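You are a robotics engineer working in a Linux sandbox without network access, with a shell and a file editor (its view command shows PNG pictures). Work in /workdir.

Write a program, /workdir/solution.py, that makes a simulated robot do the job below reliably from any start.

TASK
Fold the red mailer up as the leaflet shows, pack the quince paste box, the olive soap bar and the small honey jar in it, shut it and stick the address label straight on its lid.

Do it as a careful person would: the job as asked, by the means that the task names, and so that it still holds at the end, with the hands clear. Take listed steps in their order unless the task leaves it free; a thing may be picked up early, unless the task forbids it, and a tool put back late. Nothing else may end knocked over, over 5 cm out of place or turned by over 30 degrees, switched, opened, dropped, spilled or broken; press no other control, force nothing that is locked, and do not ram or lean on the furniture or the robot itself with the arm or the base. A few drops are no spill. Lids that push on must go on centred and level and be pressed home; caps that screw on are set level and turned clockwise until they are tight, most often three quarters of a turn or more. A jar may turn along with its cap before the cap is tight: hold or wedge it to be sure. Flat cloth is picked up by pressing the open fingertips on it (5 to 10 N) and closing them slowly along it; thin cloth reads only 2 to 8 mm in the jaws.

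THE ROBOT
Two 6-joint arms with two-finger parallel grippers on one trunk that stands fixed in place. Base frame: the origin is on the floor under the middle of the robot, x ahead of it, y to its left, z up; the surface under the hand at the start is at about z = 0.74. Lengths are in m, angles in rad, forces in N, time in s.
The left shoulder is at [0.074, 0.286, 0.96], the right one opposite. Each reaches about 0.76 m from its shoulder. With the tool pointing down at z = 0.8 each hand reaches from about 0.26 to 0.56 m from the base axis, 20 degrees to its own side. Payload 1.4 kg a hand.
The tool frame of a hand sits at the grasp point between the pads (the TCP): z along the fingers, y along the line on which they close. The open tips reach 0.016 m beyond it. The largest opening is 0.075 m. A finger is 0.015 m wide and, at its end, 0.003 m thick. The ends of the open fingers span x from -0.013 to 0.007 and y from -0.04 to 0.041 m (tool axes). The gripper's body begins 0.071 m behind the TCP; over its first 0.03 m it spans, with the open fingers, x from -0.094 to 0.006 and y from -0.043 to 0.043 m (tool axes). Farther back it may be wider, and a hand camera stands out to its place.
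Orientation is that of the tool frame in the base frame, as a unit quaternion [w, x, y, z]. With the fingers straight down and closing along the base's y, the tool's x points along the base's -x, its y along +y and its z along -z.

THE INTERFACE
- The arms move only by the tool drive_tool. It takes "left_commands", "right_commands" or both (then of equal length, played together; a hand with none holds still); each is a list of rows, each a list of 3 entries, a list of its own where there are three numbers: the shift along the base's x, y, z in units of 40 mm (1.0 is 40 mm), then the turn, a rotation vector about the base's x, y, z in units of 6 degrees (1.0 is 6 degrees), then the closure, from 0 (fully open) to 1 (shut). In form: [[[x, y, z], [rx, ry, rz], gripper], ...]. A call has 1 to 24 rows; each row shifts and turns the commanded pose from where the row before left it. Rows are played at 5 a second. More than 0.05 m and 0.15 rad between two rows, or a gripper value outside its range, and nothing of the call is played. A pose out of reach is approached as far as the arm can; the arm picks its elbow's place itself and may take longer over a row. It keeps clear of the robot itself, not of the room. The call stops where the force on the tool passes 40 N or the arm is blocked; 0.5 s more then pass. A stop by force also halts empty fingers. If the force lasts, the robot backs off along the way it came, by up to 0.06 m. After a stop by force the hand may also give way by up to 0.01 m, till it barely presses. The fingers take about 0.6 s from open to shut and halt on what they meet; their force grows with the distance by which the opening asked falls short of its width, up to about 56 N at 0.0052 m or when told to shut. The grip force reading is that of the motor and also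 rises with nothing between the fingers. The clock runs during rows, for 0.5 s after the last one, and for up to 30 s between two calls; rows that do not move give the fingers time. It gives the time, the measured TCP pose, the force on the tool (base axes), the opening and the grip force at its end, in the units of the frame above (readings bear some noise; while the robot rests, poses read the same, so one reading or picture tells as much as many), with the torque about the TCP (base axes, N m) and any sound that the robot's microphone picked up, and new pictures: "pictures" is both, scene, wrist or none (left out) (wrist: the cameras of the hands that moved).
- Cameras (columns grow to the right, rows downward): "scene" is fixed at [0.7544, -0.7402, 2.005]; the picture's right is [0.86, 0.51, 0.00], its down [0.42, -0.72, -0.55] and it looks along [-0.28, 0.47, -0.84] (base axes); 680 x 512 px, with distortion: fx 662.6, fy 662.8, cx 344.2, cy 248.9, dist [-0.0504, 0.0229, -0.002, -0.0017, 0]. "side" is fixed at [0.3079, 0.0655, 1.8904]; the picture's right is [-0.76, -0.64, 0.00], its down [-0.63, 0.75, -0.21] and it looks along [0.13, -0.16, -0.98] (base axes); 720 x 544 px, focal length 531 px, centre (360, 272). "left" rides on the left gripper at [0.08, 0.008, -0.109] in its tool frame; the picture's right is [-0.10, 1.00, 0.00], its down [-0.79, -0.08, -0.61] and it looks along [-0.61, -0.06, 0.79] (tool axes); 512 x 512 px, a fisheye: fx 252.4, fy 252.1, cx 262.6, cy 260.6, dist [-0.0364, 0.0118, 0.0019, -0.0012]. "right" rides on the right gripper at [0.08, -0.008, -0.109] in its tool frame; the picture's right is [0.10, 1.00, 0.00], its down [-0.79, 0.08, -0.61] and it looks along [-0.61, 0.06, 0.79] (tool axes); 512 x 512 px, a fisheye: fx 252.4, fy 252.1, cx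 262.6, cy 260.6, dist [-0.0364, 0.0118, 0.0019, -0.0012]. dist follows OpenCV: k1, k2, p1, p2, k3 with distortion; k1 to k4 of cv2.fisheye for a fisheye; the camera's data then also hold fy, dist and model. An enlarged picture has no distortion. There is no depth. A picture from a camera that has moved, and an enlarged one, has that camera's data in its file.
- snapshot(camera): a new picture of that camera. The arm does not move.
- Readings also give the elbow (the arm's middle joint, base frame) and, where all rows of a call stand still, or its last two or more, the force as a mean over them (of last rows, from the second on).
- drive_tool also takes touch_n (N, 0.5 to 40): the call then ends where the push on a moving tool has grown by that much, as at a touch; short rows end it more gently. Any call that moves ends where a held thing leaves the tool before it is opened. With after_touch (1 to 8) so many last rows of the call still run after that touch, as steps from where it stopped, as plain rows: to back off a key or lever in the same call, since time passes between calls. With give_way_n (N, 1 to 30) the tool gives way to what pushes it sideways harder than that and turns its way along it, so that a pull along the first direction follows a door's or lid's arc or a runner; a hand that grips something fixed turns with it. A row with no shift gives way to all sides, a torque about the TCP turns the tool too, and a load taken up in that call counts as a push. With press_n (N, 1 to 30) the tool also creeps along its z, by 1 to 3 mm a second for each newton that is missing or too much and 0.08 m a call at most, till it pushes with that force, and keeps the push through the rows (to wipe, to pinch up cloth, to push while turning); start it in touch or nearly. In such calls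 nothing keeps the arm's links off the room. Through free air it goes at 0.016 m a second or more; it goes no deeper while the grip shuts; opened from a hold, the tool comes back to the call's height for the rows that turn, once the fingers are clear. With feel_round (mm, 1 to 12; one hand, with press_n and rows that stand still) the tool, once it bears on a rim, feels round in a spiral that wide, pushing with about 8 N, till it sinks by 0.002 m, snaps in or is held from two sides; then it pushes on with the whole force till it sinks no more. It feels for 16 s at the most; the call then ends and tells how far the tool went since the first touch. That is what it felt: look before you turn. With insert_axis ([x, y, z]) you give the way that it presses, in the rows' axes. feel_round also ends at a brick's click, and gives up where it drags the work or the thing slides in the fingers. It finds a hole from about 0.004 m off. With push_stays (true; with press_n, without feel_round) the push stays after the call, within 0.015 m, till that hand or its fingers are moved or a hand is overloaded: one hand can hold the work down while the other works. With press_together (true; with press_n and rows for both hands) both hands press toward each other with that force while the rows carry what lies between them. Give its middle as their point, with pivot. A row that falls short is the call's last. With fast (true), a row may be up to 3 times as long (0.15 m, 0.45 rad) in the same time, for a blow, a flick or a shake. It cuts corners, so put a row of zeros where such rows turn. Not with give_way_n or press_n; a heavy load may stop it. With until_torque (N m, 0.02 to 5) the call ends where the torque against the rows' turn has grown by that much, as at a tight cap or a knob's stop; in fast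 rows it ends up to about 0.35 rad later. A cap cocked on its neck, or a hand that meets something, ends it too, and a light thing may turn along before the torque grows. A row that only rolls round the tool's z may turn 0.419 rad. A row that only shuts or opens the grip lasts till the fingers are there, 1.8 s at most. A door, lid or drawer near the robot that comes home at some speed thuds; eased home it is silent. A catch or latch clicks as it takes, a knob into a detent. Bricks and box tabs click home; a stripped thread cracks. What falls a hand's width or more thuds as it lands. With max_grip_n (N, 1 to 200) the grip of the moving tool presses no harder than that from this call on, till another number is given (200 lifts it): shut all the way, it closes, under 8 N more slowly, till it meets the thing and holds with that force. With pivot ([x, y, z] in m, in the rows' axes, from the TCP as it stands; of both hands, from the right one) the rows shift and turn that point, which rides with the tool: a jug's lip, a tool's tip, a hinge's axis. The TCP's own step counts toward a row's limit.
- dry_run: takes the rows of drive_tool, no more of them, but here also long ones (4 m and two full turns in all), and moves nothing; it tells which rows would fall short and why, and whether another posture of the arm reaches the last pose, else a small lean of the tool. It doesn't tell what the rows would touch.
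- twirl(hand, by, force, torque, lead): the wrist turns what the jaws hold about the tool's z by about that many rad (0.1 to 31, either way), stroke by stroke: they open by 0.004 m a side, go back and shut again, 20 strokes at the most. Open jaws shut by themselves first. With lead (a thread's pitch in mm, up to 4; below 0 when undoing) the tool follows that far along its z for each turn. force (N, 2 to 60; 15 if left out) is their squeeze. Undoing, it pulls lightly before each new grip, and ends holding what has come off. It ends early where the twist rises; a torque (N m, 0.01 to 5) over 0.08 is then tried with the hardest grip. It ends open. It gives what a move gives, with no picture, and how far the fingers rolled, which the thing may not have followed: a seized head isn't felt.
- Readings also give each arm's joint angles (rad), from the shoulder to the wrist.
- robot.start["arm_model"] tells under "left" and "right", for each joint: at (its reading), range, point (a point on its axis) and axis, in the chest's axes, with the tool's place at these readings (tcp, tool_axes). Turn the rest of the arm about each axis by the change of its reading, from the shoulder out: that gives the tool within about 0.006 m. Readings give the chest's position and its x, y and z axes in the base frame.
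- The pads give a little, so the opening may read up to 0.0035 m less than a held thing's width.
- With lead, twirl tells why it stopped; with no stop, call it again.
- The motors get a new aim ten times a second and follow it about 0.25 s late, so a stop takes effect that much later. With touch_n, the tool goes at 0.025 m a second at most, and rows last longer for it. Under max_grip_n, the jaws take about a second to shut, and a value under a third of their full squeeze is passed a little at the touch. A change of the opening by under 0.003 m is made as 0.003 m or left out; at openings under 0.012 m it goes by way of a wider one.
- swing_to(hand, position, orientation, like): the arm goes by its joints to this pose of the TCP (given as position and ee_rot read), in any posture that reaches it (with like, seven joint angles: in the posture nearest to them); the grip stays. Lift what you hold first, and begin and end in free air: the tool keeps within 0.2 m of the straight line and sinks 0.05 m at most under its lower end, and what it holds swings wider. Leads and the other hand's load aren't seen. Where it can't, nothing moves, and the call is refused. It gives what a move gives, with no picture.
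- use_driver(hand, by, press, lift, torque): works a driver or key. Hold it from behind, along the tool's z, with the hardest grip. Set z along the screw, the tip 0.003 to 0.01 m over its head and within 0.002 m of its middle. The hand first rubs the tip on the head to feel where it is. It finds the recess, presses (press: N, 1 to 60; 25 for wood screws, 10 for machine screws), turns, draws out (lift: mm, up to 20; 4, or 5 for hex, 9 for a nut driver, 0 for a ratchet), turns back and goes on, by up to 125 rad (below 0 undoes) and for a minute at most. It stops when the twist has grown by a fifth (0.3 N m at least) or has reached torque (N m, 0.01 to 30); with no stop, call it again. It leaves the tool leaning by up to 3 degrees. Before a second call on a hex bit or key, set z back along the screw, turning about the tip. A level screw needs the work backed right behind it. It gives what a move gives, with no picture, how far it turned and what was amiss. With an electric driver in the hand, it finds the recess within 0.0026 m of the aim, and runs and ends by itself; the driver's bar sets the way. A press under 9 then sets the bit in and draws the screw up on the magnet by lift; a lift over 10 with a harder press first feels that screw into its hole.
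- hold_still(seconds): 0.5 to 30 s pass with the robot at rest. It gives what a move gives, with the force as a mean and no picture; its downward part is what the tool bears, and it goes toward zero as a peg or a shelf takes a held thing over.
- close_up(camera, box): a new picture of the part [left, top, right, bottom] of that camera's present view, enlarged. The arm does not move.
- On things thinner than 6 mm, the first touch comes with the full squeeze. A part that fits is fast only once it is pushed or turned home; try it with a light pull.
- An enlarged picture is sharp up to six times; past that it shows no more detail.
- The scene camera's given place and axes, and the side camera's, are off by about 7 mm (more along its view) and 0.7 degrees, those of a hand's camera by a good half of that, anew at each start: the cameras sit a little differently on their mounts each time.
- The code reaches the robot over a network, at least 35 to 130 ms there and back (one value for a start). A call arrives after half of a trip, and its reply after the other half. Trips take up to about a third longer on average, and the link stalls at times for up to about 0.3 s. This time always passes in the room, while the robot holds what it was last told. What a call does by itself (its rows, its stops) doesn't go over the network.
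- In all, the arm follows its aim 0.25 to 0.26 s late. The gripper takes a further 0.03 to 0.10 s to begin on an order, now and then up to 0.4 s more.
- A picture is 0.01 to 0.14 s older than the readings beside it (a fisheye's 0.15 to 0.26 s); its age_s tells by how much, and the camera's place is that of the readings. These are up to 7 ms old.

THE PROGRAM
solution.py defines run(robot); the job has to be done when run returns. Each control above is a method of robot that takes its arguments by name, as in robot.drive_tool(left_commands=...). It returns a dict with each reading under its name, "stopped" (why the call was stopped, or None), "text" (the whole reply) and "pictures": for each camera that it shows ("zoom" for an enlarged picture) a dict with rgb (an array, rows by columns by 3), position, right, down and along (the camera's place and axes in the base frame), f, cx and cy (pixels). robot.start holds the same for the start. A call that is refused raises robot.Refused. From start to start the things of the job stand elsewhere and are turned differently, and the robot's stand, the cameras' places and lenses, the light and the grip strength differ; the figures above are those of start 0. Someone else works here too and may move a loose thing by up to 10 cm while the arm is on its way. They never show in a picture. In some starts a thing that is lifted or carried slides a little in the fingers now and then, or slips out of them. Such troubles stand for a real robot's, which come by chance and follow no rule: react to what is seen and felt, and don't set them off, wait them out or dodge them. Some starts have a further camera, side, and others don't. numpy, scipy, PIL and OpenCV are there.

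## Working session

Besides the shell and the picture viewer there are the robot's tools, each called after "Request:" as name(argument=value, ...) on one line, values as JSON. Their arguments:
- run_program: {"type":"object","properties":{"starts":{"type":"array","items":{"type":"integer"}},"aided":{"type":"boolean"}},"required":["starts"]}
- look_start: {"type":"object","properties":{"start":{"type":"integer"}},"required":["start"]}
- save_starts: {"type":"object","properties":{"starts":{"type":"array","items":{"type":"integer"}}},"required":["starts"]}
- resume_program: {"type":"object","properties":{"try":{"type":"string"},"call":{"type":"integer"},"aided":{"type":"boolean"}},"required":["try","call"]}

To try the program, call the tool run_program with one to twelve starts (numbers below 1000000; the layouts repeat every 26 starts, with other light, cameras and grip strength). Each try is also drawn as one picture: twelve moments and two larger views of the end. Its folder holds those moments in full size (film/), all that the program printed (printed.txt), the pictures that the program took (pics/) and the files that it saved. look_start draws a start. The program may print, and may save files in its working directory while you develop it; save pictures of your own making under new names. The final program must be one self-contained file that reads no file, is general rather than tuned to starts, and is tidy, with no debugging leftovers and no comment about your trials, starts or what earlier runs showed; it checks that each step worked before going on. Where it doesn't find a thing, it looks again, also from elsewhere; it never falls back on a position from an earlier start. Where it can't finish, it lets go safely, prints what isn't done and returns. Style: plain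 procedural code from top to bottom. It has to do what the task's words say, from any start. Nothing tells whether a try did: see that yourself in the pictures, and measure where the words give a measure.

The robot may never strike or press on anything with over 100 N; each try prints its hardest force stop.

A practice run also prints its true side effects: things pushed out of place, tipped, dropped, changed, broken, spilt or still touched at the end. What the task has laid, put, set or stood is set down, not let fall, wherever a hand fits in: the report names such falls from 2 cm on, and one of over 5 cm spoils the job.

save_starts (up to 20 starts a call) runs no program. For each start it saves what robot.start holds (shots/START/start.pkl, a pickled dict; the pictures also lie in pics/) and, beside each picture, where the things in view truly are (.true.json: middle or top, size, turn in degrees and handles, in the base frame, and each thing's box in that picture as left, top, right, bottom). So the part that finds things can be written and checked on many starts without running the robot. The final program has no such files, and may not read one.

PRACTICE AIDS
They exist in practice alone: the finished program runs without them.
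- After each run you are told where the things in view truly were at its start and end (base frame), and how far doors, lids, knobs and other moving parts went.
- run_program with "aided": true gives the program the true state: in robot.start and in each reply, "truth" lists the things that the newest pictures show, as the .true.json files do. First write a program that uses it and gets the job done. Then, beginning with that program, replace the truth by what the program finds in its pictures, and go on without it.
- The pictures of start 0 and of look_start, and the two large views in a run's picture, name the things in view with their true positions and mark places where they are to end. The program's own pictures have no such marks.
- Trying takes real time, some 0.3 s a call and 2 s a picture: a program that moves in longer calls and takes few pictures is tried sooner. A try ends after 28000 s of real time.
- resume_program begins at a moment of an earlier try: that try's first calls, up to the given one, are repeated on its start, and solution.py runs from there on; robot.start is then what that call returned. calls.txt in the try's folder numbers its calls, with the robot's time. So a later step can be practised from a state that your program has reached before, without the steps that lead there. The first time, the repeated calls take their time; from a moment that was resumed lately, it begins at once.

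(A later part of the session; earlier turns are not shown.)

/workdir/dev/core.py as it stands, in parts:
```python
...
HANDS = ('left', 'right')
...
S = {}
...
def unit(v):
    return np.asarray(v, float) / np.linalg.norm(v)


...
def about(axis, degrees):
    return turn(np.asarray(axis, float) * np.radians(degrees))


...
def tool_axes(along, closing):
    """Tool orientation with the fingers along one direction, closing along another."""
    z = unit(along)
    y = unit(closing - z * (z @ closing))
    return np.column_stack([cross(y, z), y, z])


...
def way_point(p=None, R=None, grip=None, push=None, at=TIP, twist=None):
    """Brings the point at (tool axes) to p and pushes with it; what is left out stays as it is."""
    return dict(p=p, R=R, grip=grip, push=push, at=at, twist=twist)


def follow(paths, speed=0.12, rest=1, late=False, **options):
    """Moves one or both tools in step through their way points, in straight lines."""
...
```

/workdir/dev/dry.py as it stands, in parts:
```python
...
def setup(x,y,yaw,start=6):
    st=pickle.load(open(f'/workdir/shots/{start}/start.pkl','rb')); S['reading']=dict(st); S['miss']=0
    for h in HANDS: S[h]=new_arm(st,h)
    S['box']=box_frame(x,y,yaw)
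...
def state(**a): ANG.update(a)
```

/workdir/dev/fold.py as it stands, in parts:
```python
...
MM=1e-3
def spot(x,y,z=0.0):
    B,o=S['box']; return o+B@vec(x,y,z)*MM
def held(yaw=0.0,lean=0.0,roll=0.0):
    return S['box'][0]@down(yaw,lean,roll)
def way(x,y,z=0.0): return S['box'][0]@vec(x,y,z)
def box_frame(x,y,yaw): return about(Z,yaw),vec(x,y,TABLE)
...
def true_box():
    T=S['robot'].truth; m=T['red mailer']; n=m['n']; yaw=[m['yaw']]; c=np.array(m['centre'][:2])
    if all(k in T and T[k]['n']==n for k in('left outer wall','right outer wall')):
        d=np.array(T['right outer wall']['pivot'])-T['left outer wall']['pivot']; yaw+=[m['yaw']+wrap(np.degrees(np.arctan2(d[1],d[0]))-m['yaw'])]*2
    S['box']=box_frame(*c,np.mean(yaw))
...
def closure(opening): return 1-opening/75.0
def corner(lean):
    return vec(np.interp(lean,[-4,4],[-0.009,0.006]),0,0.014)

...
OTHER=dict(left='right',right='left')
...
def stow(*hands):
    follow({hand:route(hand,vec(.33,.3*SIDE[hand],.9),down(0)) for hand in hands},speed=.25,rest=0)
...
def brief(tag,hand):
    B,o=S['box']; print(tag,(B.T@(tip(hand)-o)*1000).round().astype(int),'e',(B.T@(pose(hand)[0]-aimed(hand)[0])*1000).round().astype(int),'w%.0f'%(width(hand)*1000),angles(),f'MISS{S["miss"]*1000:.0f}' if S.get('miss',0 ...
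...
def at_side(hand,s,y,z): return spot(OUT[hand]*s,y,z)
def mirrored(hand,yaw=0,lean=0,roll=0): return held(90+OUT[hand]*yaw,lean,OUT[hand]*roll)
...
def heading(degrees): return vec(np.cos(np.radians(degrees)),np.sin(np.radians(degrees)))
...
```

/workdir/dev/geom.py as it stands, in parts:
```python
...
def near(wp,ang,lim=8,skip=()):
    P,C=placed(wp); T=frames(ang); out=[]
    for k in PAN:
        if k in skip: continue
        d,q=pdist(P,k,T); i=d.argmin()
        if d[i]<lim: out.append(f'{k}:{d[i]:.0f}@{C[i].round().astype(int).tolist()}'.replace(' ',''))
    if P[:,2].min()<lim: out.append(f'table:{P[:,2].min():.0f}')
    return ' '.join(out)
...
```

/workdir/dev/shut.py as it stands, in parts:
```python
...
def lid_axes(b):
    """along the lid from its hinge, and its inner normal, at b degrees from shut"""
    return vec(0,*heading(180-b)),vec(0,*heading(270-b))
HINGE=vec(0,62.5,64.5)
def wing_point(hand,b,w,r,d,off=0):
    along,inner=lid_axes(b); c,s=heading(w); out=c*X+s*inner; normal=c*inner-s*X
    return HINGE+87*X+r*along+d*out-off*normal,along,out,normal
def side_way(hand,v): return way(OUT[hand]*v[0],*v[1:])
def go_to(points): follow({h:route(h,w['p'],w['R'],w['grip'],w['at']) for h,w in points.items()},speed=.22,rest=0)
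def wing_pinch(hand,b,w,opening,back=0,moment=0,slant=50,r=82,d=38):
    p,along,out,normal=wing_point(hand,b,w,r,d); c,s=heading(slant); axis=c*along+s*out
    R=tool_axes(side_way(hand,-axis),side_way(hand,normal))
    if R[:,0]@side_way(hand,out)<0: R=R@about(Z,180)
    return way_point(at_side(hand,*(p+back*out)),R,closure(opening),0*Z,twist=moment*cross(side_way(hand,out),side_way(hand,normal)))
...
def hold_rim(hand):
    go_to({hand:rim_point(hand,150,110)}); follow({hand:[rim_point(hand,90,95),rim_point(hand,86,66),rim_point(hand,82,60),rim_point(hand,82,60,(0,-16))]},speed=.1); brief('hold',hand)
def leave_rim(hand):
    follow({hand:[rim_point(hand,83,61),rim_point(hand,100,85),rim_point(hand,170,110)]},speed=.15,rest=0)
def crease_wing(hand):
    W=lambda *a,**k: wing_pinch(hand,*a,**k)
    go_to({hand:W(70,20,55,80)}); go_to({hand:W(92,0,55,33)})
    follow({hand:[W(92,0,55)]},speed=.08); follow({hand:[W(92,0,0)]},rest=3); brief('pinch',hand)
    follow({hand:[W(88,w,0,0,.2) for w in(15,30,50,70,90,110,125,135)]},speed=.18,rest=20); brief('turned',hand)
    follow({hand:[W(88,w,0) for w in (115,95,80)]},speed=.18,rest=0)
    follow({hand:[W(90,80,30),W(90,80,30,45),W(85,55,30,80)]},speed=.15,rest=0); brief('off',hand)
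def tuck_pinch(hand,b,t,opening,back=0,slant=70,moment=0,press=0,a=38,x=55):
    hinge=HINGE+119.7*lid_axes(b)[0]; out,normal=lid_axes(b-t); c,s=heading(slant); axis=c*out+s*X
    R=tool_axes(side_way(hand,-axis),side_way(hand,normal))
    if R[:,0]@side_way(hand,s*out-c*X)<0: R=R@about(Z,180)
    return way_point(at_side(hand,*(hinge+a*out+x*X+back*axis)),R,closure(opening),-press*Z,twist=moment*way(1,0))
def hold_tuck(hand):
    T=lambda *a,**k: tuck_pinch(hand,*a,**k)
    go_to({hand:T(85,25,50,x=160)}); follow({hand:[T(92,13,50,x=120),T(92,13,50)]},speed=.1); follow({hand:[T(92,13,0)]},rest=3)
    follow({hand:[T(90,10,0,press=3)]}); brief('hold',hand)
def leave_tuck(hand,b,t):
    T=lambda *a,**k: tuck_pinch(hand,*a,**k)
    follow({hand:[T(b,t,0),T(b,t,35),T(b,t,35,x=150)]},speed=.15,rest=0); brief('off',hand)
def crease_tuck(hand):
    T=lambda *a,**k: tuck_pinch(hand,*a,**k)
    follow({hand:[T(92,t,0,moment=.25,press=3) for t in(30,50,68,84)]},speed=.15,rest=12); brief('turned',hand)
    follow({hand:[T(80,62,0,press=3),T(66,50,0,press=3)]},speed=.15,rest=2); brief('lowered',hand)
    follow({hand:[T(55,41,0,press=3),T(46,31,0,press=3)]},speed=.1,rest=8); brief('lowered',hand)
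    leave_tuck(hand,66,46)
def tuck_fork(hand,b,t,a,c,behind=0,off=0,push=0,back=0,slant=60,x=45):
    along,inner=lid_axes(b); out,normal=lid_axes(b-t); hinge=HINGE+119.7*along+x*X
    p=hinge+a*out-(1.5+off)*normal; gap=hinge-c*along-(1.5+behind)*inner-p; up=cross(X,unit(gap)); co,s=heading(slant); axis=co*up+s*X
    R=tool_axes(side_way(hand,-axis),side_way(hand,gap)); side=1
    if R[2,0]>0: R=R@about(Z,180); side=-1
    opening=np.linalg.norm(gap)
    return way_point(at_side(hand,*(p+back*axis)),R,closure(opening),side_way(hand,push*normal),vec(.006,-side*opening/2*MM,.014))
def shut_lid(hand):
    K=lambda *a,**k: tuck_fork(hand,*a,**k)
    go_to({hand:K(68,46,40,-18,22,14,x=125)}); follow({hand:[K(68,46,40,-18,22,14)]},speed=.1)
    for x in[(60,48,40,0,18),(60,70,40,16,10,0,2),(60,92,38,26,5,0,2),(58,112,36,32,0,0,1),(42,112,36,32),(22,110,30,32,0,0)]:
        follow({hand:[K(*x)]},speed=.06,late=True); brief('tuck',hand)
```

Request:
resume_program(try="061_start6", call=280, aided=true)

```text
start 6: the program ran to its end; ended at 671 s after 40 calls; force stops 0; side effects: fp box lid is still touched; fp box flap is still touched; picture: runs/067_start6/film.png
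truly, at the start (base frame, m): red mailer middle [0.38, -0.051, 0.741], turned -84.0 degrees; quince paste box middle [0.555, 0.309, 0.749], turned 170.0 degrees; red mailer inside top [0.384, -0.051, 0.743], turned -84.0 degrees; olive soap bar middle [0.338, 0.341, 0.749], turned 68.0 degrees; small honey jar middle [0.404, -0.472, 0.759], turned -104.0 degrees; address label middle [0.532, -0.446, 0.815], turned -114.0 degrees; red mailer left front ear middle [0.276, 0.062, 0.741], turned to -0.0 degrees (shut 90.0, open 0.0); red mailer right inner wall middle [0.4, -0.249, 0.741], turned to 0.0 degrees (shut 90.0, open 0.0); red mailer right wall top middle [0.397, -0.215, 0.741], turned to 0.0 degrees (shut 90.0, open 0.0); red mailer right outer wall middle [0.393, -0.18, 0.741], turned to 0.0 degrees (shut 90.0, open 0.0); red mailer right front ear middle [0.301, -0.182, 0.741], turned to -0.0 degrees (shut 90.0, open 0.0); red mailer left outer wall middle [0.367, 0.078, 0.741], turned to 0.0 degrees (shut 90.0, open 0.0); red mailer left wall top middle [0.363, 0.113, 0.741], turned to 0.0 degrees (shut 90.0, open 0.0); red mailer left inner wall middle [0.36, 0.147, 0.741], turned to 0.0 degrees (shut 90.0, open 0.0); red mailer front wall middle [0.288, -0.06, 0.741], turned to 0.0 degrees (shut 90.0, open 0.0); red mailer right back ear middle [0.484, -0.163, 0.741], turned to 0.0 degrees (shut 90.0, open 0.0)
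truly, at the end (base frame, m): red mailer middle [0.395, 0.026, 0.741], turned -88.0 degrees; quince paste box middle [0.395, 0.071, 0.752], turned -178.0 degrees; red mailer inside top [0.399, 0.026, 0.743], turned -88.0 degrees; olive soap bar middle [0.377, -0.002, 0.752], turned -87.0 degrees; small honey jar middle [0.427, -0.015, 0.762], turned -80.0 degrees; address label middle [0.532, -0.446, 0.815], turned -114.0 degrees; red mailer tuck flap middle [0.381, 0.026, 0.902], turned to 89.8 degrees (shut 90.0, open 0.0); red mailer left lid wing middle [0.408, 0.119, 0.851], turned to 75.8 degrees (shut 90.0, open 0.0); red mailer lid middle [0.431, 0.027, 0.859], turned to 24.2 degrees (shut 90.0, open 0.0); red mailer left wall top middle [0.392, 0.121, 0.804], turned to 94.8 degrees (shut 90.0, open 0.0); red mailer left inner wall middle [0.392, 0.118, 0.773], turned to 85.1 degrees (shut 90.0, open 0.0); red mailer left outer wall middle [0.392, 0.125, 0.773], turned to 89.6 degrees (shut 90.0, open 0.0); red mailer front wall middle [0.333, 0.025, 0.773], turned to 89.5 degrees (shut 90.0, open 0.0); red mailer back wall middle [0.456, 0.028, 0.773], turned to 90.0 degrees (shut 90.0, open 0.0); red mailer right lid wing middle [0.413, -0.066, 0.851], turned to 77.2 degrees (shut 90.0, open 0.0); red mailer right wall top middle [0.397, -0.069, 0.804], turned to 94.9 degrees (shut 90.0, open 0.0)
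truly, parts that move: red mailer left front ear turns from 90 (shut) to 0 (open) degrees: -0 at the start, -0 to -0 on the way, -0 at the end; red mailer right inner wall turns from 90 (shut) to 0 (open) degrees: 0 at the start, 0 to 86.6 on the way, 85.5 at the end; red mailer right wall top turns from 90 (shut) to 0 (open) degrees: 0 at the start, 0 to 94.9 on the way, 94.9 at the end; red mailer right outer wall turns from 90 (shut) to 0 (open) degrees: 0 at the start, 0 to 90.1 on the way, 89.6 at the end; red mailer right front ear turns from 90 (shut) to 0 (open) degrees: -0 at the start, -0 to 89.7 on the way, 89.5 at the end; red mailer left outer wall turns from 90 (shut) to 0 (open) degrees: 0 at the start, 0 to 89.7 on the way, 89.6 at the end; red mailer left wall top turns from 90 (shut) to 0 (open) degrees: 0 at the start, 0 to 94.9 on the way, 94.8 at the end; red mailer left inner wall turns from 90 (shut) to 0 (open) degrees: 0 at the start, 0 to 88 on the way, 85.1 at the end
26   65  142] e [ 0  0 -4] w2 F=89 B=90 rf=90 LO=90 LT=91 LI=88 RO=90 RT=94 RI=87 lid=-3 box[402, 30, 742] y-93 t0 
turned [-58  30 140] e [ 2 -3 -5] w2 F=89 rf=90 LO=90 LT=91 LI=88 RO=90 RT=94 RI=87 lw=134 tk=10 box[401, 29, 741] y-92 t0 
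off [-160  -41  136] e [-5  0 -2] w30 F=89 B=91 rf=90 LO=90 LT=91 LI=88 RO=90 RT=94 RI=86 lid=-6 lw=77 box[400, 30, 741] y-91 t0 
hold [-96 -26  39] e [ 0 -6 -6] w41 F=89 B=91 rf=90 LO=90 LT=95 LI=86 RO=90 RT=94 RI=86 lid=-6 lw=77 box[400, 30, 741] y-91 t0 
pinch [124  65 147] e [-1  0  1] w2 F=89 B=91 LO=90 LT=95 LI=86 RO=90 RT=94 RI=86 lid=-3 lw=77 tk=13 box[400, 30, 741] y-91 t0 
turned [ 58  36 148] e [-2  3  2] w2 F=90 B=91 LO=90 LT=95 LI=85 RO=90 RT=94 RI=86 lid=1 lw=77 rw=136 tk=11 box[402, 31, 741] y-90 t0 
off [158 -43 137] e [ 3 -2  0] w30 F=90 B=91 rf=90 LO=90 LT=95 LI=85 RO=90 RT=94 RI=86 lid=-4 lw=77 rw=78 box[398, 30, 741] y-92 t0 
== ck m call 303 t=632.7 real=122
hold [-53  57 218] e [ 2  1 -3] w2 F=90 B=91 LO=90 LT=94 LI=85 RO=90 RT=94 RI=86 lid=-2 lw=77 rw=78 tk=11 box[397, 31, 741] y-91 t0 
turned [-54  24 188] e [ 1 -5 -1] w2 F=90 B=91 LO=90 LT=94 LI=85 RO=90 RT=94 RI=86 lw=77 rw=78 tk=82 box[395, 32, 741] y-92 t0 
lowered [-55 -23 182] e [ 0  0 -3] w2 F=90 B=91 rf=90 LO=90 LT=94 LI=85 RT=94 RI=86 lid=22 lw=77 rw=78 tk=51 box[396, 34, 741] y-91 t0 
lowered [-57 -41 176] e [-2 16 15] w2 F=90 B=91 rf=90 LO=90 LT=94 LI=85 RT=94 RI=86 lid=23 lw=76 rw=78 tk=58 box[386, 38, 741] y-88 t0 MISS4
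off [-152  -11  189] e [-2 11  2] w35 F=90 B=91 rf=90 LO=90 LT=94 LI=85 RO=90 RT=94 lid=10 lw=76 rw=78 tk=45 box[388, 35, 741] y-90 t0 
== ck n call 312 t=655.3 real=162
tuck [-40  -5 191] e [1 3 6] w56 F=90 B=91 LO=90 LT=94 LI=85 RO=90 RT=94 RI=86 lid=15 lw=76 rw=78 tk=45 box[389, 34, 741] y-90 t0 
tuck [-38  -4 175] e [2 4 7] w57 F=90 B=91 LO=90 LT=94 LI=85 RO=90 RT=94 RI=86 lid=19 lw=76 rw=78 tk=45 box[389, 34, 741] y-90 t0 
tuck [-37  15 176] e [ 4 19 19] w53 F=90 B=90 LO=90 LT=94 LI=85 RO=90 RT=94 RI=86 lid=9 lw=76 rw=78 tk=64 box[389, 34, 742] y-90 t0 
tuck [-36  20 174] e [ 5 22 28] w53 F=90 B=89 LO=90 LT=94 LI=85 RO=90 RT=94 RI=86 lid=8 lw=76 rw=78 tk=70 box[389, 34, 742] y-90 t0 
tuck [-34  -6 158] e [ 7 17 33] w53 F=90 B=90 rf=90 LO=90 LT=94 LI=85 RT=94 RI=86 lid=24 lw=76 rw=78 tk=70 box[392, 31, 741] y-90 t0 
tuck [-27  -3 150] e [13 35 53] w53 F=90 B=90 LO=90 LT=95 LI=85 RO=90 RT=95 RI=86 lid=24 lw=76 rw=77 tk=90 box[395, 26, 741] y-88 t0 
== ck o call 320 t=671.4 real=188
== ck z call 320 t=671.4 real=188
```

```bash
cd /workdir
python - <<'EOF'
s=open('dev/shut.py').read()
s=s[:s.index('def crease_wing(hand)')]+'''def tuck_pinch(hand,b,t,opening,back=0,slant=70,moment=0,press=0,a=38,x=55):
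    hinge=HINGE+119.7*lid_axes(b)[0]; out,normal=lid_axes(b-t); c,s=heading(slant); axis=c*out+s*X
    R=tool_axes(side_way(hand,-axis),side_way(hand,normal))
    if R[:,0]@side_way(hand,s*out-c*X)<0: R=R@about(Z,180)
    return way_point(at_side(hand,*(hinge+a*out+x*X+back*axis)),R,closure(opening),-press*Z,twist=moment*way(1,0))
def take_tuck(hand,b,slant):
    T=lambda *a,**k: tuck_pinch(hand,*a,slant=slant,**k)
    go_to({hand:T(b-8,20,55,x=150)}); follow({hand:[T(b,13,55,x=105),T(b,13,55)]},speed=.1); follow({hand:[T(b,13,0)]},rest=3); brief('hold',hand)
def leave_tuck(hand,b,t,slant):
    T=lambda *a,**k: tuck_pinch(hand,*a,slant=slant,**k)
    follow({hand:[T(b,t,0),T(b,t,40),T(b,t,40,x=175)]},speed=.15,rest=0); brief('off',hand)
def crease_lid(hand):
    T=lambda *a,**k: tuck_pinch(hand,*a,slant=55,**k)
    take_tuck(hand,95,55)
    follow({hand:[T(b,t,0,press=2) for b,t in((80,13),(65,13),(50,13),(35,10),(25,6),(14,0))]},speed=.15,rest=20); brief('lowered',hand)
    follow({hand:[T(30,10,0)]},speed=.15,rest=0)
    leave_tuck(hand,50,13,55)
def crease_wing(hand,b):
    W=lambda *a,**k: wing_pinch(hand,*a,**k)
    go_to({hand:W(b,0,55,70)}); follow({hand:[W(b,0,55)]},speed=.1); follow({hand:[W(b,0,0)]},rest=3); brief('pinch',hand)
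    follow({hand:[W(a,0,0) for a in np.linspace(b,85,4)[1:]]},speed=.15); brief('lifted',hand); true_box()
    hold_rim(OTHER[hand])
    follow({hand:[W(86,w,0,0,.2) for w in(15,30,50,70,90,110,125,135)]},speed=.18,rest=20); brief('turned',hand)
    follow({hand:[W(85,w,0) for w in (115,95,78)]},speed=.18,rest=0)
    leave_rim(OTHER[hand])
    follow({hand:[W(72,78,0),W(72,78,30),W(72,78,30,45),W(75,55,30,80)]},speed=.15,rest=0); brief('off',hand)
def crease_tuck(hand):
    T=lambda *a,**k: tuck_pinch(hand,*a,**k)
    take_tuck(hand,68,70)
    follow({hand:[T(b,t,0,moment=.25,press=3) for b,t in((78,25),(88,45),(92,68),(92,84))]},speed=.15,rest=15); brief('turned',hand)
    follow({hand:[T(82,62,0,press=2)]},speed=.15,rest=0)
    leave_tuck(hand,70,46,70)
def wing_push(hand,b,w,push=0,off=0):
    p,_,_,normal=wing_point(hand,b,w,80,34,4)
    return way_point(at_side(hand,*(p+off*X)),mirrored(hand,-10,20,45),1,side_way(hand,normal)*push)
def tuck_wings():
    go_to({h:wing_push(h,67,76,0,45) for h in HANDS})
    for steps in([(67,76,0,5),(67,96,.5)],[(60,96,.5),(50,94,.5)],[(50,90,0,45)]):
        follow(both(wing_push,steps),speed=.06,rest=3); brief('wings','left')
def back_stop(z,y=68,press=0,s=0):
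    return way_point(spot(s,y,z),held(180,38,-22),1,-press*Z,corner(38))
def tuck_push(hand,b,t,a,off=0,push=0,opening=50,x=15):
    along,inner=lid_axes(b); out,normal=lid_axes(b-t); p=HINGE+119.7*along+x*X+a*out-(1.5+off)*normal
    return way_point(at_side(hand,*p),held(0,25,20),closure(opening),side_way(hand,push*unit(HINGE+x*X-p)),corner(25)-opening/2*MM*Y)
def shut_lid(hand):
    K=lambda *a,**k: tuck_push(hand,*a,**k)
    go_to({'right':back_stop(120,85,s=150)}); follow({'right':[back_stop(40,80),back_stop(6,72),back_stop(2,68,10)]},speed=.1); brief('stop','right')
    go_to({hand:K(56,45,40,25,x=120)}); follow({hand:[K(56,45,40,15)]},speed=.15)
    for x in[(44,48,40),(40,70,38,0,3),(40,92,36,0,6),(36,114,34,0,7),(22,112,32,0,7)]:
        follow({hand:[K(*x)]},speed=.06); brief('tuck',hand)
'''
open('dev/shut.py','w').write(s)
EOF
cat > dev/d4.py <<'EOF'
from dry import *
import shut, geom
from shut import *
base=dict(F=90,B=90,lf=90,lb=90,rf=90,rb=90,LO=90,LT=90,LI=90,RO=90,RT=90,RI=90,lw=85,rw=85)
for n in('brief','settle','true_box'): setattr(shut,n,lambda *a,**k:None)
setup(float(sys.argv[1]),float(sys.argv[2]),float(sys.argv[3])); state(**base); state(lid=-5,tk=13,lw=0,rw=0); LIM[0]=14
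SKIP.update(['tk','lid','lw','rw'])
stow(*HANDS); crease_lid('left'); crease_wing('left',51); crease_wing('right',67); stow('right'); crease_tuck('left'); SKIP.clear(); state(lid=23,tk=45,lw=77,rw=77); tuck_wings(); state(lid=38,lw=88,rw=88); shut_lid('left')
S['box']=box_frame(0,0,0)
for b,t,a in[(56,45,40),(44,48,40),(40,70,38),(40,92,36),(36,114,34),(22,112,32)]: print(b,t,'=',geom.near(tuck_push('left',b,t,a),dict(base,lid=90-b,tk=t,lw=88,rw=88),lim=12))
print('=',geom.near(back_stop(2),dict(base,lid=38),lim=12))
EOF
cd dev; python d4.py .405 .03 -92 2>&1 | grep -E "=|Trou"
```

```text
crease_lid:54 l n13 miss=-17#12 cam=-4#12
crease_lid:55 l n2 miss=-11#0 cam=2#0
hold_rim:37 r n10 RO=5#6@-1,20,0 rf=7#6@6,20,5 RT=1#6@-2,20,5 RI=1#6@-4,20,8
leave_rim:39 r n7 rf=7#2@6,20,5 RO=5#0@6,-20,12 RT=1#2@-2,20,5 RI=1#2@-4,20,8
hold_rim:37 l n10 LO=5#6@-1,-20,0 lf=7#6@6,-20,5 LT=1#6@-2,-20,5 LI=1#6@-4,-20,8
leave_rim:39 l n7 lf=6#2@6,-20,5 LO=4#2@-11,-20,3 LT=0#2@-10,-20,6 LI=1#2@-6,-20,8
stow:119 r n10 cam=10#3
    stow(*HANDS); crease_lid('left'); crease_wing('left',51); crease_wing('right',67); stow('right'); crease_tuck('left'); SKIP.clear(); state(lid=23,tk=45,lw=77,rw=77); tuck_wings(); state(lid=38,lw=88,rw=88); shut_lid('left')
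    follow(both(wing_push,steps),speed=.06,rest=3); brief('wings','left')
```

```bash
cd /workdir; cat dev/core.py
```

```text
import re

import cv2
import numpy as np
from scipy.ndimage import map_coordinates
from scipy.optimize import least_squares
from scipy.spatial.transform import Rotation

HANDS = ('left', 'right')
TABLE = 0.74
X, Y, Z = np.eye(3)
S = {}


class Trouble(Exception):
    """The job cannot go on."""


class Balked(Exception):
    """A step did not go as planned and has to be begun again."""


# ---------------------------------------------------------------- geometry

def vec(*parts):
    return np.array(parts, float)


def unit(v):
    return np.asarray(v, float) / np.linalg.norm(v)


def cross(a, b):
    return np.stack([a[..., 1] * b[..., 2] - a[..., 2] * b[..., 1],
                     a[..., 2] * b[..., 0] - a[..., 0] * b[..., 2],
                     a[..., 0] * b[..., 1] - a[..., 1] * b[..., 0]], -1)


def turn(v):
    """Rotation matrix of a rotation vector."""
    return cv2.Rodrigues(np.asarray(v, float))[0]


def turn_of(R):
    return Rotation.from_matrix(R).as_rotvec()


def about(axis, degrees):
    return turn(np.asarray(axis, float) * np.radians(degrees))


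def nearest_rotation(M):
    u, _, vt = np.linalg.svd(M)
    return u @ vt


def wrap(degrees, period=360.0):
    return (degrees + period / 2) % period - period / 2


def tool_axes(along, closing):
    """Tool orientation with the fingers along one direction, closing along another."""
    z = unit(along)
    y = unit(closing - z * (z @ closing))
    return np.column_stack([cross(y, z), y, z])


def down(yaw=0.0, lean=0.0, roll=0.0):
    """Fingers down, the back of the hand toward yaw; lean swings the tips that way, roll to its left."""
    return about(Z, yaw) @ about(X, roll) @ about(Y, -lean) @ np.diag([-1.0, 1.0, -1.0])


# ---------------------------------------------------------------- arm model

JOINTS = [0, 1, 3, 4, 5, 6]
STIFFNESS = vec(80, 80, 80, 10, 10, 10)
BACKLASH = vec(3.6, 1.6, 1.1, 3.9, 4.0, 4.0) * 1e-3
SAG = vec(0, 0.5, 0, 8.0, 8.0, 0) * 1e-3
LAG_UP = vec(6.5, 23, 12.5, 18, 16, 15) * 1e-3
LAG_DOWN = vec(3.5, 20.5, 21, 14, 15, 14) * 1e-3


def new_arm(start, hand):
    model, chest = start['arm_model'][hand], np.array(start['chest position'])
    axes = np.array(model['axis'])[JOINTS]
    low, high = np.array(model['range'])[JOINTS].T
    arm = dict(hand=hand, at=np.array(model['at'])[JOINTS], low=low, high=high,
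               points=np.array(model['point'])[JOINTS] + chest,
               axes=axes / np.linalg.norm(axes, axis=1)[:, None],
               tcp=np.array(model['tcp']) + chest, R=nearest_rotation(np.array(model['tool_axes']).T),
               errors=np.zeros(18), way=np.zeros(6), trim=np.zeros(6), grip=0.0, push=np.zeros(3), twist=np.zeros(3),
               lag_up=LAG_UP.copy(), lag_down=LAG_DOWN.copy())
    arm['aim'] = np.array(start[hand + '_joint angles'])[JOINTS]
    arm['sent'] = arm['aim'].copy()
    arm['goal'] = chain(arm, arm['aim'])[:2]
    return arm


def chain(arm, q):
    """Tool pose, joint points and joint axes of the ideal arm."""
    R, t = np.eye(3), np.zeros(3)
    points, axes = np.empty((6, 3)), np.empty((6, 3))
    for i in range(6):
        points[i], axes[i] = R @ arm['points'][i] + t, R @ arm['axes'][i]
        R = R @ turn(arm['axes'][i] * (q[i] - arm['at'][i]))
        t = points[i] - R @ arm['points'][i]
    return R @ arm['tcp'] + t, R @ arm['R'], points, axes


def true_chain(arm, q, way=None, errors=None):
    """The same for the real arm, with its joint offsets, backlash, sag and mounting error."""
    errors = arm['errors'] if errors is None else errors
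    way = arm['way'] if way is None else way
    p, R, points, axes = chain(arm, q)
    weight = (axes * cross(p + R @ vec(-0.044, 0, -0.1) - points, -9.0 * Z)).sum(1)
    p, R, points, axes = chain(arm, q + errors[:6] - BACKLASH * way + SAG * weight)
    B, foot = turn(errors[6:9]), arm['points'][0]
    shift = foot + errors[9:12] - B @ foot
    return B @ p + shift, B @ R, points @ B.T + shift, axes @ B.T


def solve_joints(arm, p, R, seed=None):
    """Joint readings at which the real tool has this pose, and by how far it is missed."""
    q = (arm['aim'] if seed is None else seed).copy()
    for _ in range(30):
        at, axes_now, points, axes = true_chain(arm, q)
        miss = np.r_[p - at, 0.1 * turn_of(R @ axes_now.T)]
        if np.linalg.norm(miss) < 1e-4:
            break
        J = np.vstack([cross(axes, at - points).T, 0.1 * axes.T])
        free = np.ones(6, bool)
        for _ in range(2):
            step = free * (J.T @ np.linalg.solve((J * free) @ J.T + 2e-5 * np.eye(6), miss))
            free &= ~(((q <= arm['low'] + 0.0301) & (step < 0)) | ((q >= arm['high'] - 0.0301) & (step > 0)))
        moved = np.clip(q + step * min(1.0, 0.4 / (np.abs(step).max() + 1e-9)), arm['low'] + 0.03, arm['high'] - 0.03)
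        if np.abs(moved - q).max() < 1e-4:
            break
        q = moved
    return q, np.linalg.norm(miss)


def joints(hand):
    return np.array(S['reading'][hand + '_joint angles'])[JOINTS]


def pose(hand):
    """Where the tool really is."""
    return true_chain(S[hand], joints(hand))[:2]


def aimed(hand):
    """Where the tool was last told to be."""
    return S[hand]['goal']


def width(hand):
    return S['reading'][hand + '_gripper_width']


def force(hand):
    return np.array(S['reading'].get(hand + '_mean force', S['reading'][hand + '_ft_force']))


# ---------------------------------------------------------------- moving

TIP = vec(-0.002, 0, 0.014)


def order(arm, goal, push, twist):
    """Motor order that brings the tool to a pose against the joints' friction and adds a push and twist there."""
    q, miss = solve_joints(arm, *goal)
    S['miss'] = max(S.get('miss', 0), miss)
    way = np.clip(arm['way'] + (q - arm['aim']) / 0.004, -1, 1)
    arm['trim'] = arm['trim'] * np.exp(-np.abs(q - arm['aim']) / 0.1 - np.abs(way - arm['way']))
    q = q + BACKLASH * (way - arm['way'])
    arm.update(aim=q, way=way, goal=goal, push=push, twist=twist)
    p, _, points, axes = true_chain(arm, q)
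    lag = way * np.where(way > 0, arm['lag_up'], arm['lag_down'])
    wanted = q + lag + arm['trim'] + (cross(axes, p - points) @ push + axes @ twist) / STIFFNESS
    return np.clip(wanted, arm['low'] + 0.002, arm['high'] - 0.002)


def send(orders, grips, carrying=False, **options):
    """Plays joint orders of one or both arms as rows of drive_tool."""
    aims, rows = {hand: [] for hand in orders}, {hand: [] for hand in orders}
    for i in range(len(next(iter(orders.values())))):
        parts = 1
        for hand in orders:
            p0, R0 = chain(S[hand], S[hand]['sent'])[:2]
            p1, R1 = chain(S[hand], orders[hand][i])[:2]
            size = max(np.linalg.norm(p1 - p0) / 0.046, np.linalg.norm(turn_of(R1 @ R0.T)) / 0.14)
            parts = max(parts, int(np.ceil(size)))
        for hand in orders:
            p0, R0 = chain(S[hand], S[hand]['sent'])[:2]
            for q in np.linspace(S[hand]['sent'], orders[hand][i], parts + 1)[1:]:
                p1, R1 = chain(S[hand], q)[:2]
                aims[hand].append(q)
                rows[hand].append([((p1 - p0) / 0.04).tolist(), (np.degrees(turn_of(R1 @ R0.T)) / 6).tolist(),
                                   float(np.clip(grips[hand][i], 0, 1))])
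                p0, R0 = p1, R1
            S[hand]['sent'], S[hand]['grip'] = orders[hand][i], grips[hand][i]
    count = len(next(iter(rows.values())))
    for i in range(0, count, 24):
        extra = {key: value for key, value in options.items() if key != 'pictures' or i + 24 >= count}
        S['reading'] = S['robot'].drive_tool(**{hand + '_commands': rows[hand][i:i + 24] for hand in rows}, **extra)
        stop = S['reading']['stopped'] or ''
        if 'left the tool' in stop and not carrying:
            row = re.search(r'row (\d+)', stop)
            done = min(i + (int(row[1]) if row else 24), count - 1)
            orders = {hand: aims[hand][done:] if hand in aims else [S[hand]['sent']] * (count - done) for hand in HANDS}
            grips = {hand: [r[2] for r in rows[hand][done:]] if hand in rows else [S[hand]['grip']] * (count - done)
                     for hand in HANDS}
            for hand in HANDS:
                S[hand]['sent'] = joints(hand)
            return send(orders, grips, **options)
        if stop or any(hand + ' hand out of reach' in S['reading']['text'] for hand in orders):
            for hand in HANDS if stop else orders:
                start_afresh(hand, told=bool(stop))
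            raise Balked('the arm was held up')


def start_afresh(hand, told):
    """After a stop or a row that fell short: makes the measured pose the commanded one."""
    if not told:
        S['reading'] = S['robot'].swing_to(hand=hand, position=S['reading'][hand + '_position'],
                                           orientation=S['reading'][hand + '_ee_rot'])
    S[hand].update(sent=joints(hand), aim=joints(hand), goal=pose(hand), way=np.zeros(6), trim=np.zeros(6),
                   push=np.zeros(3), twist=np.zeros(3))


def way_point(p=None, R=None, grip=None, push=None, at=TIP, twist=None):
    """Brings the point at (tool axes) to p and pushes with it; what is left out stays as it is."""
    return dict(p=p, R=R, grip=grip, push=push, at=at, twist=twist)


def follow(paths, speed=0.12, rest=1, late=False, **options):
    """Moves one or both tools in step through their way points, in straight lines."""
    orders, grips = {hand: [] for hand in paths}, {hand: [] for hand in paths}
    for i in range(max(len(path) for path in paths.values())):
        legs, count = {}, 1
        for hand, path in paths.items():
            if i >= len(path):
                continue
            arm, at = S[hand], path[i]['at']
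            p, R = arm['goal']
            a = dict(p=p + R @ at, R=R, grip=(grips[hand] or [arm['grip']])[-1], push=arm['push'], twist=arm['twist'])
            b = {**a, **{key: value for key, value in path[i].items() if value is not None}}
            if path[i]['push'] is not None and path[i]['twist'] is None:
                b['twist'] = cross(b['R'] @ at, b['push'])
            legs[hand] = a, b, turn_of(b['R'] @ R.T)
            size = max(np.linalg.norm(b['p'] - a['p']), 0.25 * np.linalg.norm(legs[hand][2]))
            count = max(count, int(np.ceil(max(size / (0.2 * speed), np.linalg.norm(b['push'] - a['push']) / 6) - 0.01)))
        for t in np.arange(1, count + 1) / count:
            for hand in paths:
                if hand not in legs:
                    orders[hand].append((orders[hand] or [S[hand]['sent']])[-1])
                    grips[hand].append((grips[hand] or [S[hand]['grip']])[-1])
                    continue
                a, b, spin = legs[hand]
                now = {key: a[key] + t * (b[key] - a[key]) for key in ('p', 'grip', 'push', 'twist')}
                R = turn(t * spin) @ a['R']
                orders[hand].append(order(S[hand], (now['p'] - R @ b['at'], R), now['push'], now['twist']))
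                grips[hand].append(now['grip'])
    for hand in paths:
        orders[hand] += orders[hand][-1:] * rest
        grips[hand] += grips[hand][-1:] * rest
        if late:
            grips[hand] = [S[hand]['grip']] + grips[hand][:-2] + grips[hand][-1:]
    return send(orders, grips, **options)


def move(hand, p=None, R=None, grip=None, push=None, at=TIP, **options):
    return follow({hand: [way_point(p, R, grip, push, at)]}, **options)


def settle(*hands, within=0.001, tries=3):
    """Takes out what friction has left of the error, in free air."""
    for _ in range(tries):
        orders = {}
        for hand in hands:
            arm = S[hand]
            if np.linalg.norm(pose(hand)[0] - aimed(hand)[0]) < within:
                continue
            error = arm['aim'] - joints(hand)
            back = (np.abs(error) > 0.0025) & (error * arm['way'] < 0)
            arm['trim'] = np.where(back, 0.0, arm['trim'] + error * (error * arm['way'] >= 0))
            arm['way'] = np.where(back, np.sign(error), arm['way'])
            arm['trim'] -= back * 0.15 * arm['way'] * arm['lag_up']
            arm['aim'] = solve_joints(arm, *arm['goal'])[0]
            orders[hand] = [order(arm, arm['goal'], arm['push'], arm['twist'])] * 2
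        if not orders:
            return
        send(orders, {hand: [S[hand]['grip']] * 2 for hand in orders})


def tip(hand, at=TIP):
    p, R = pose(hand)
    return p + R @ at
```

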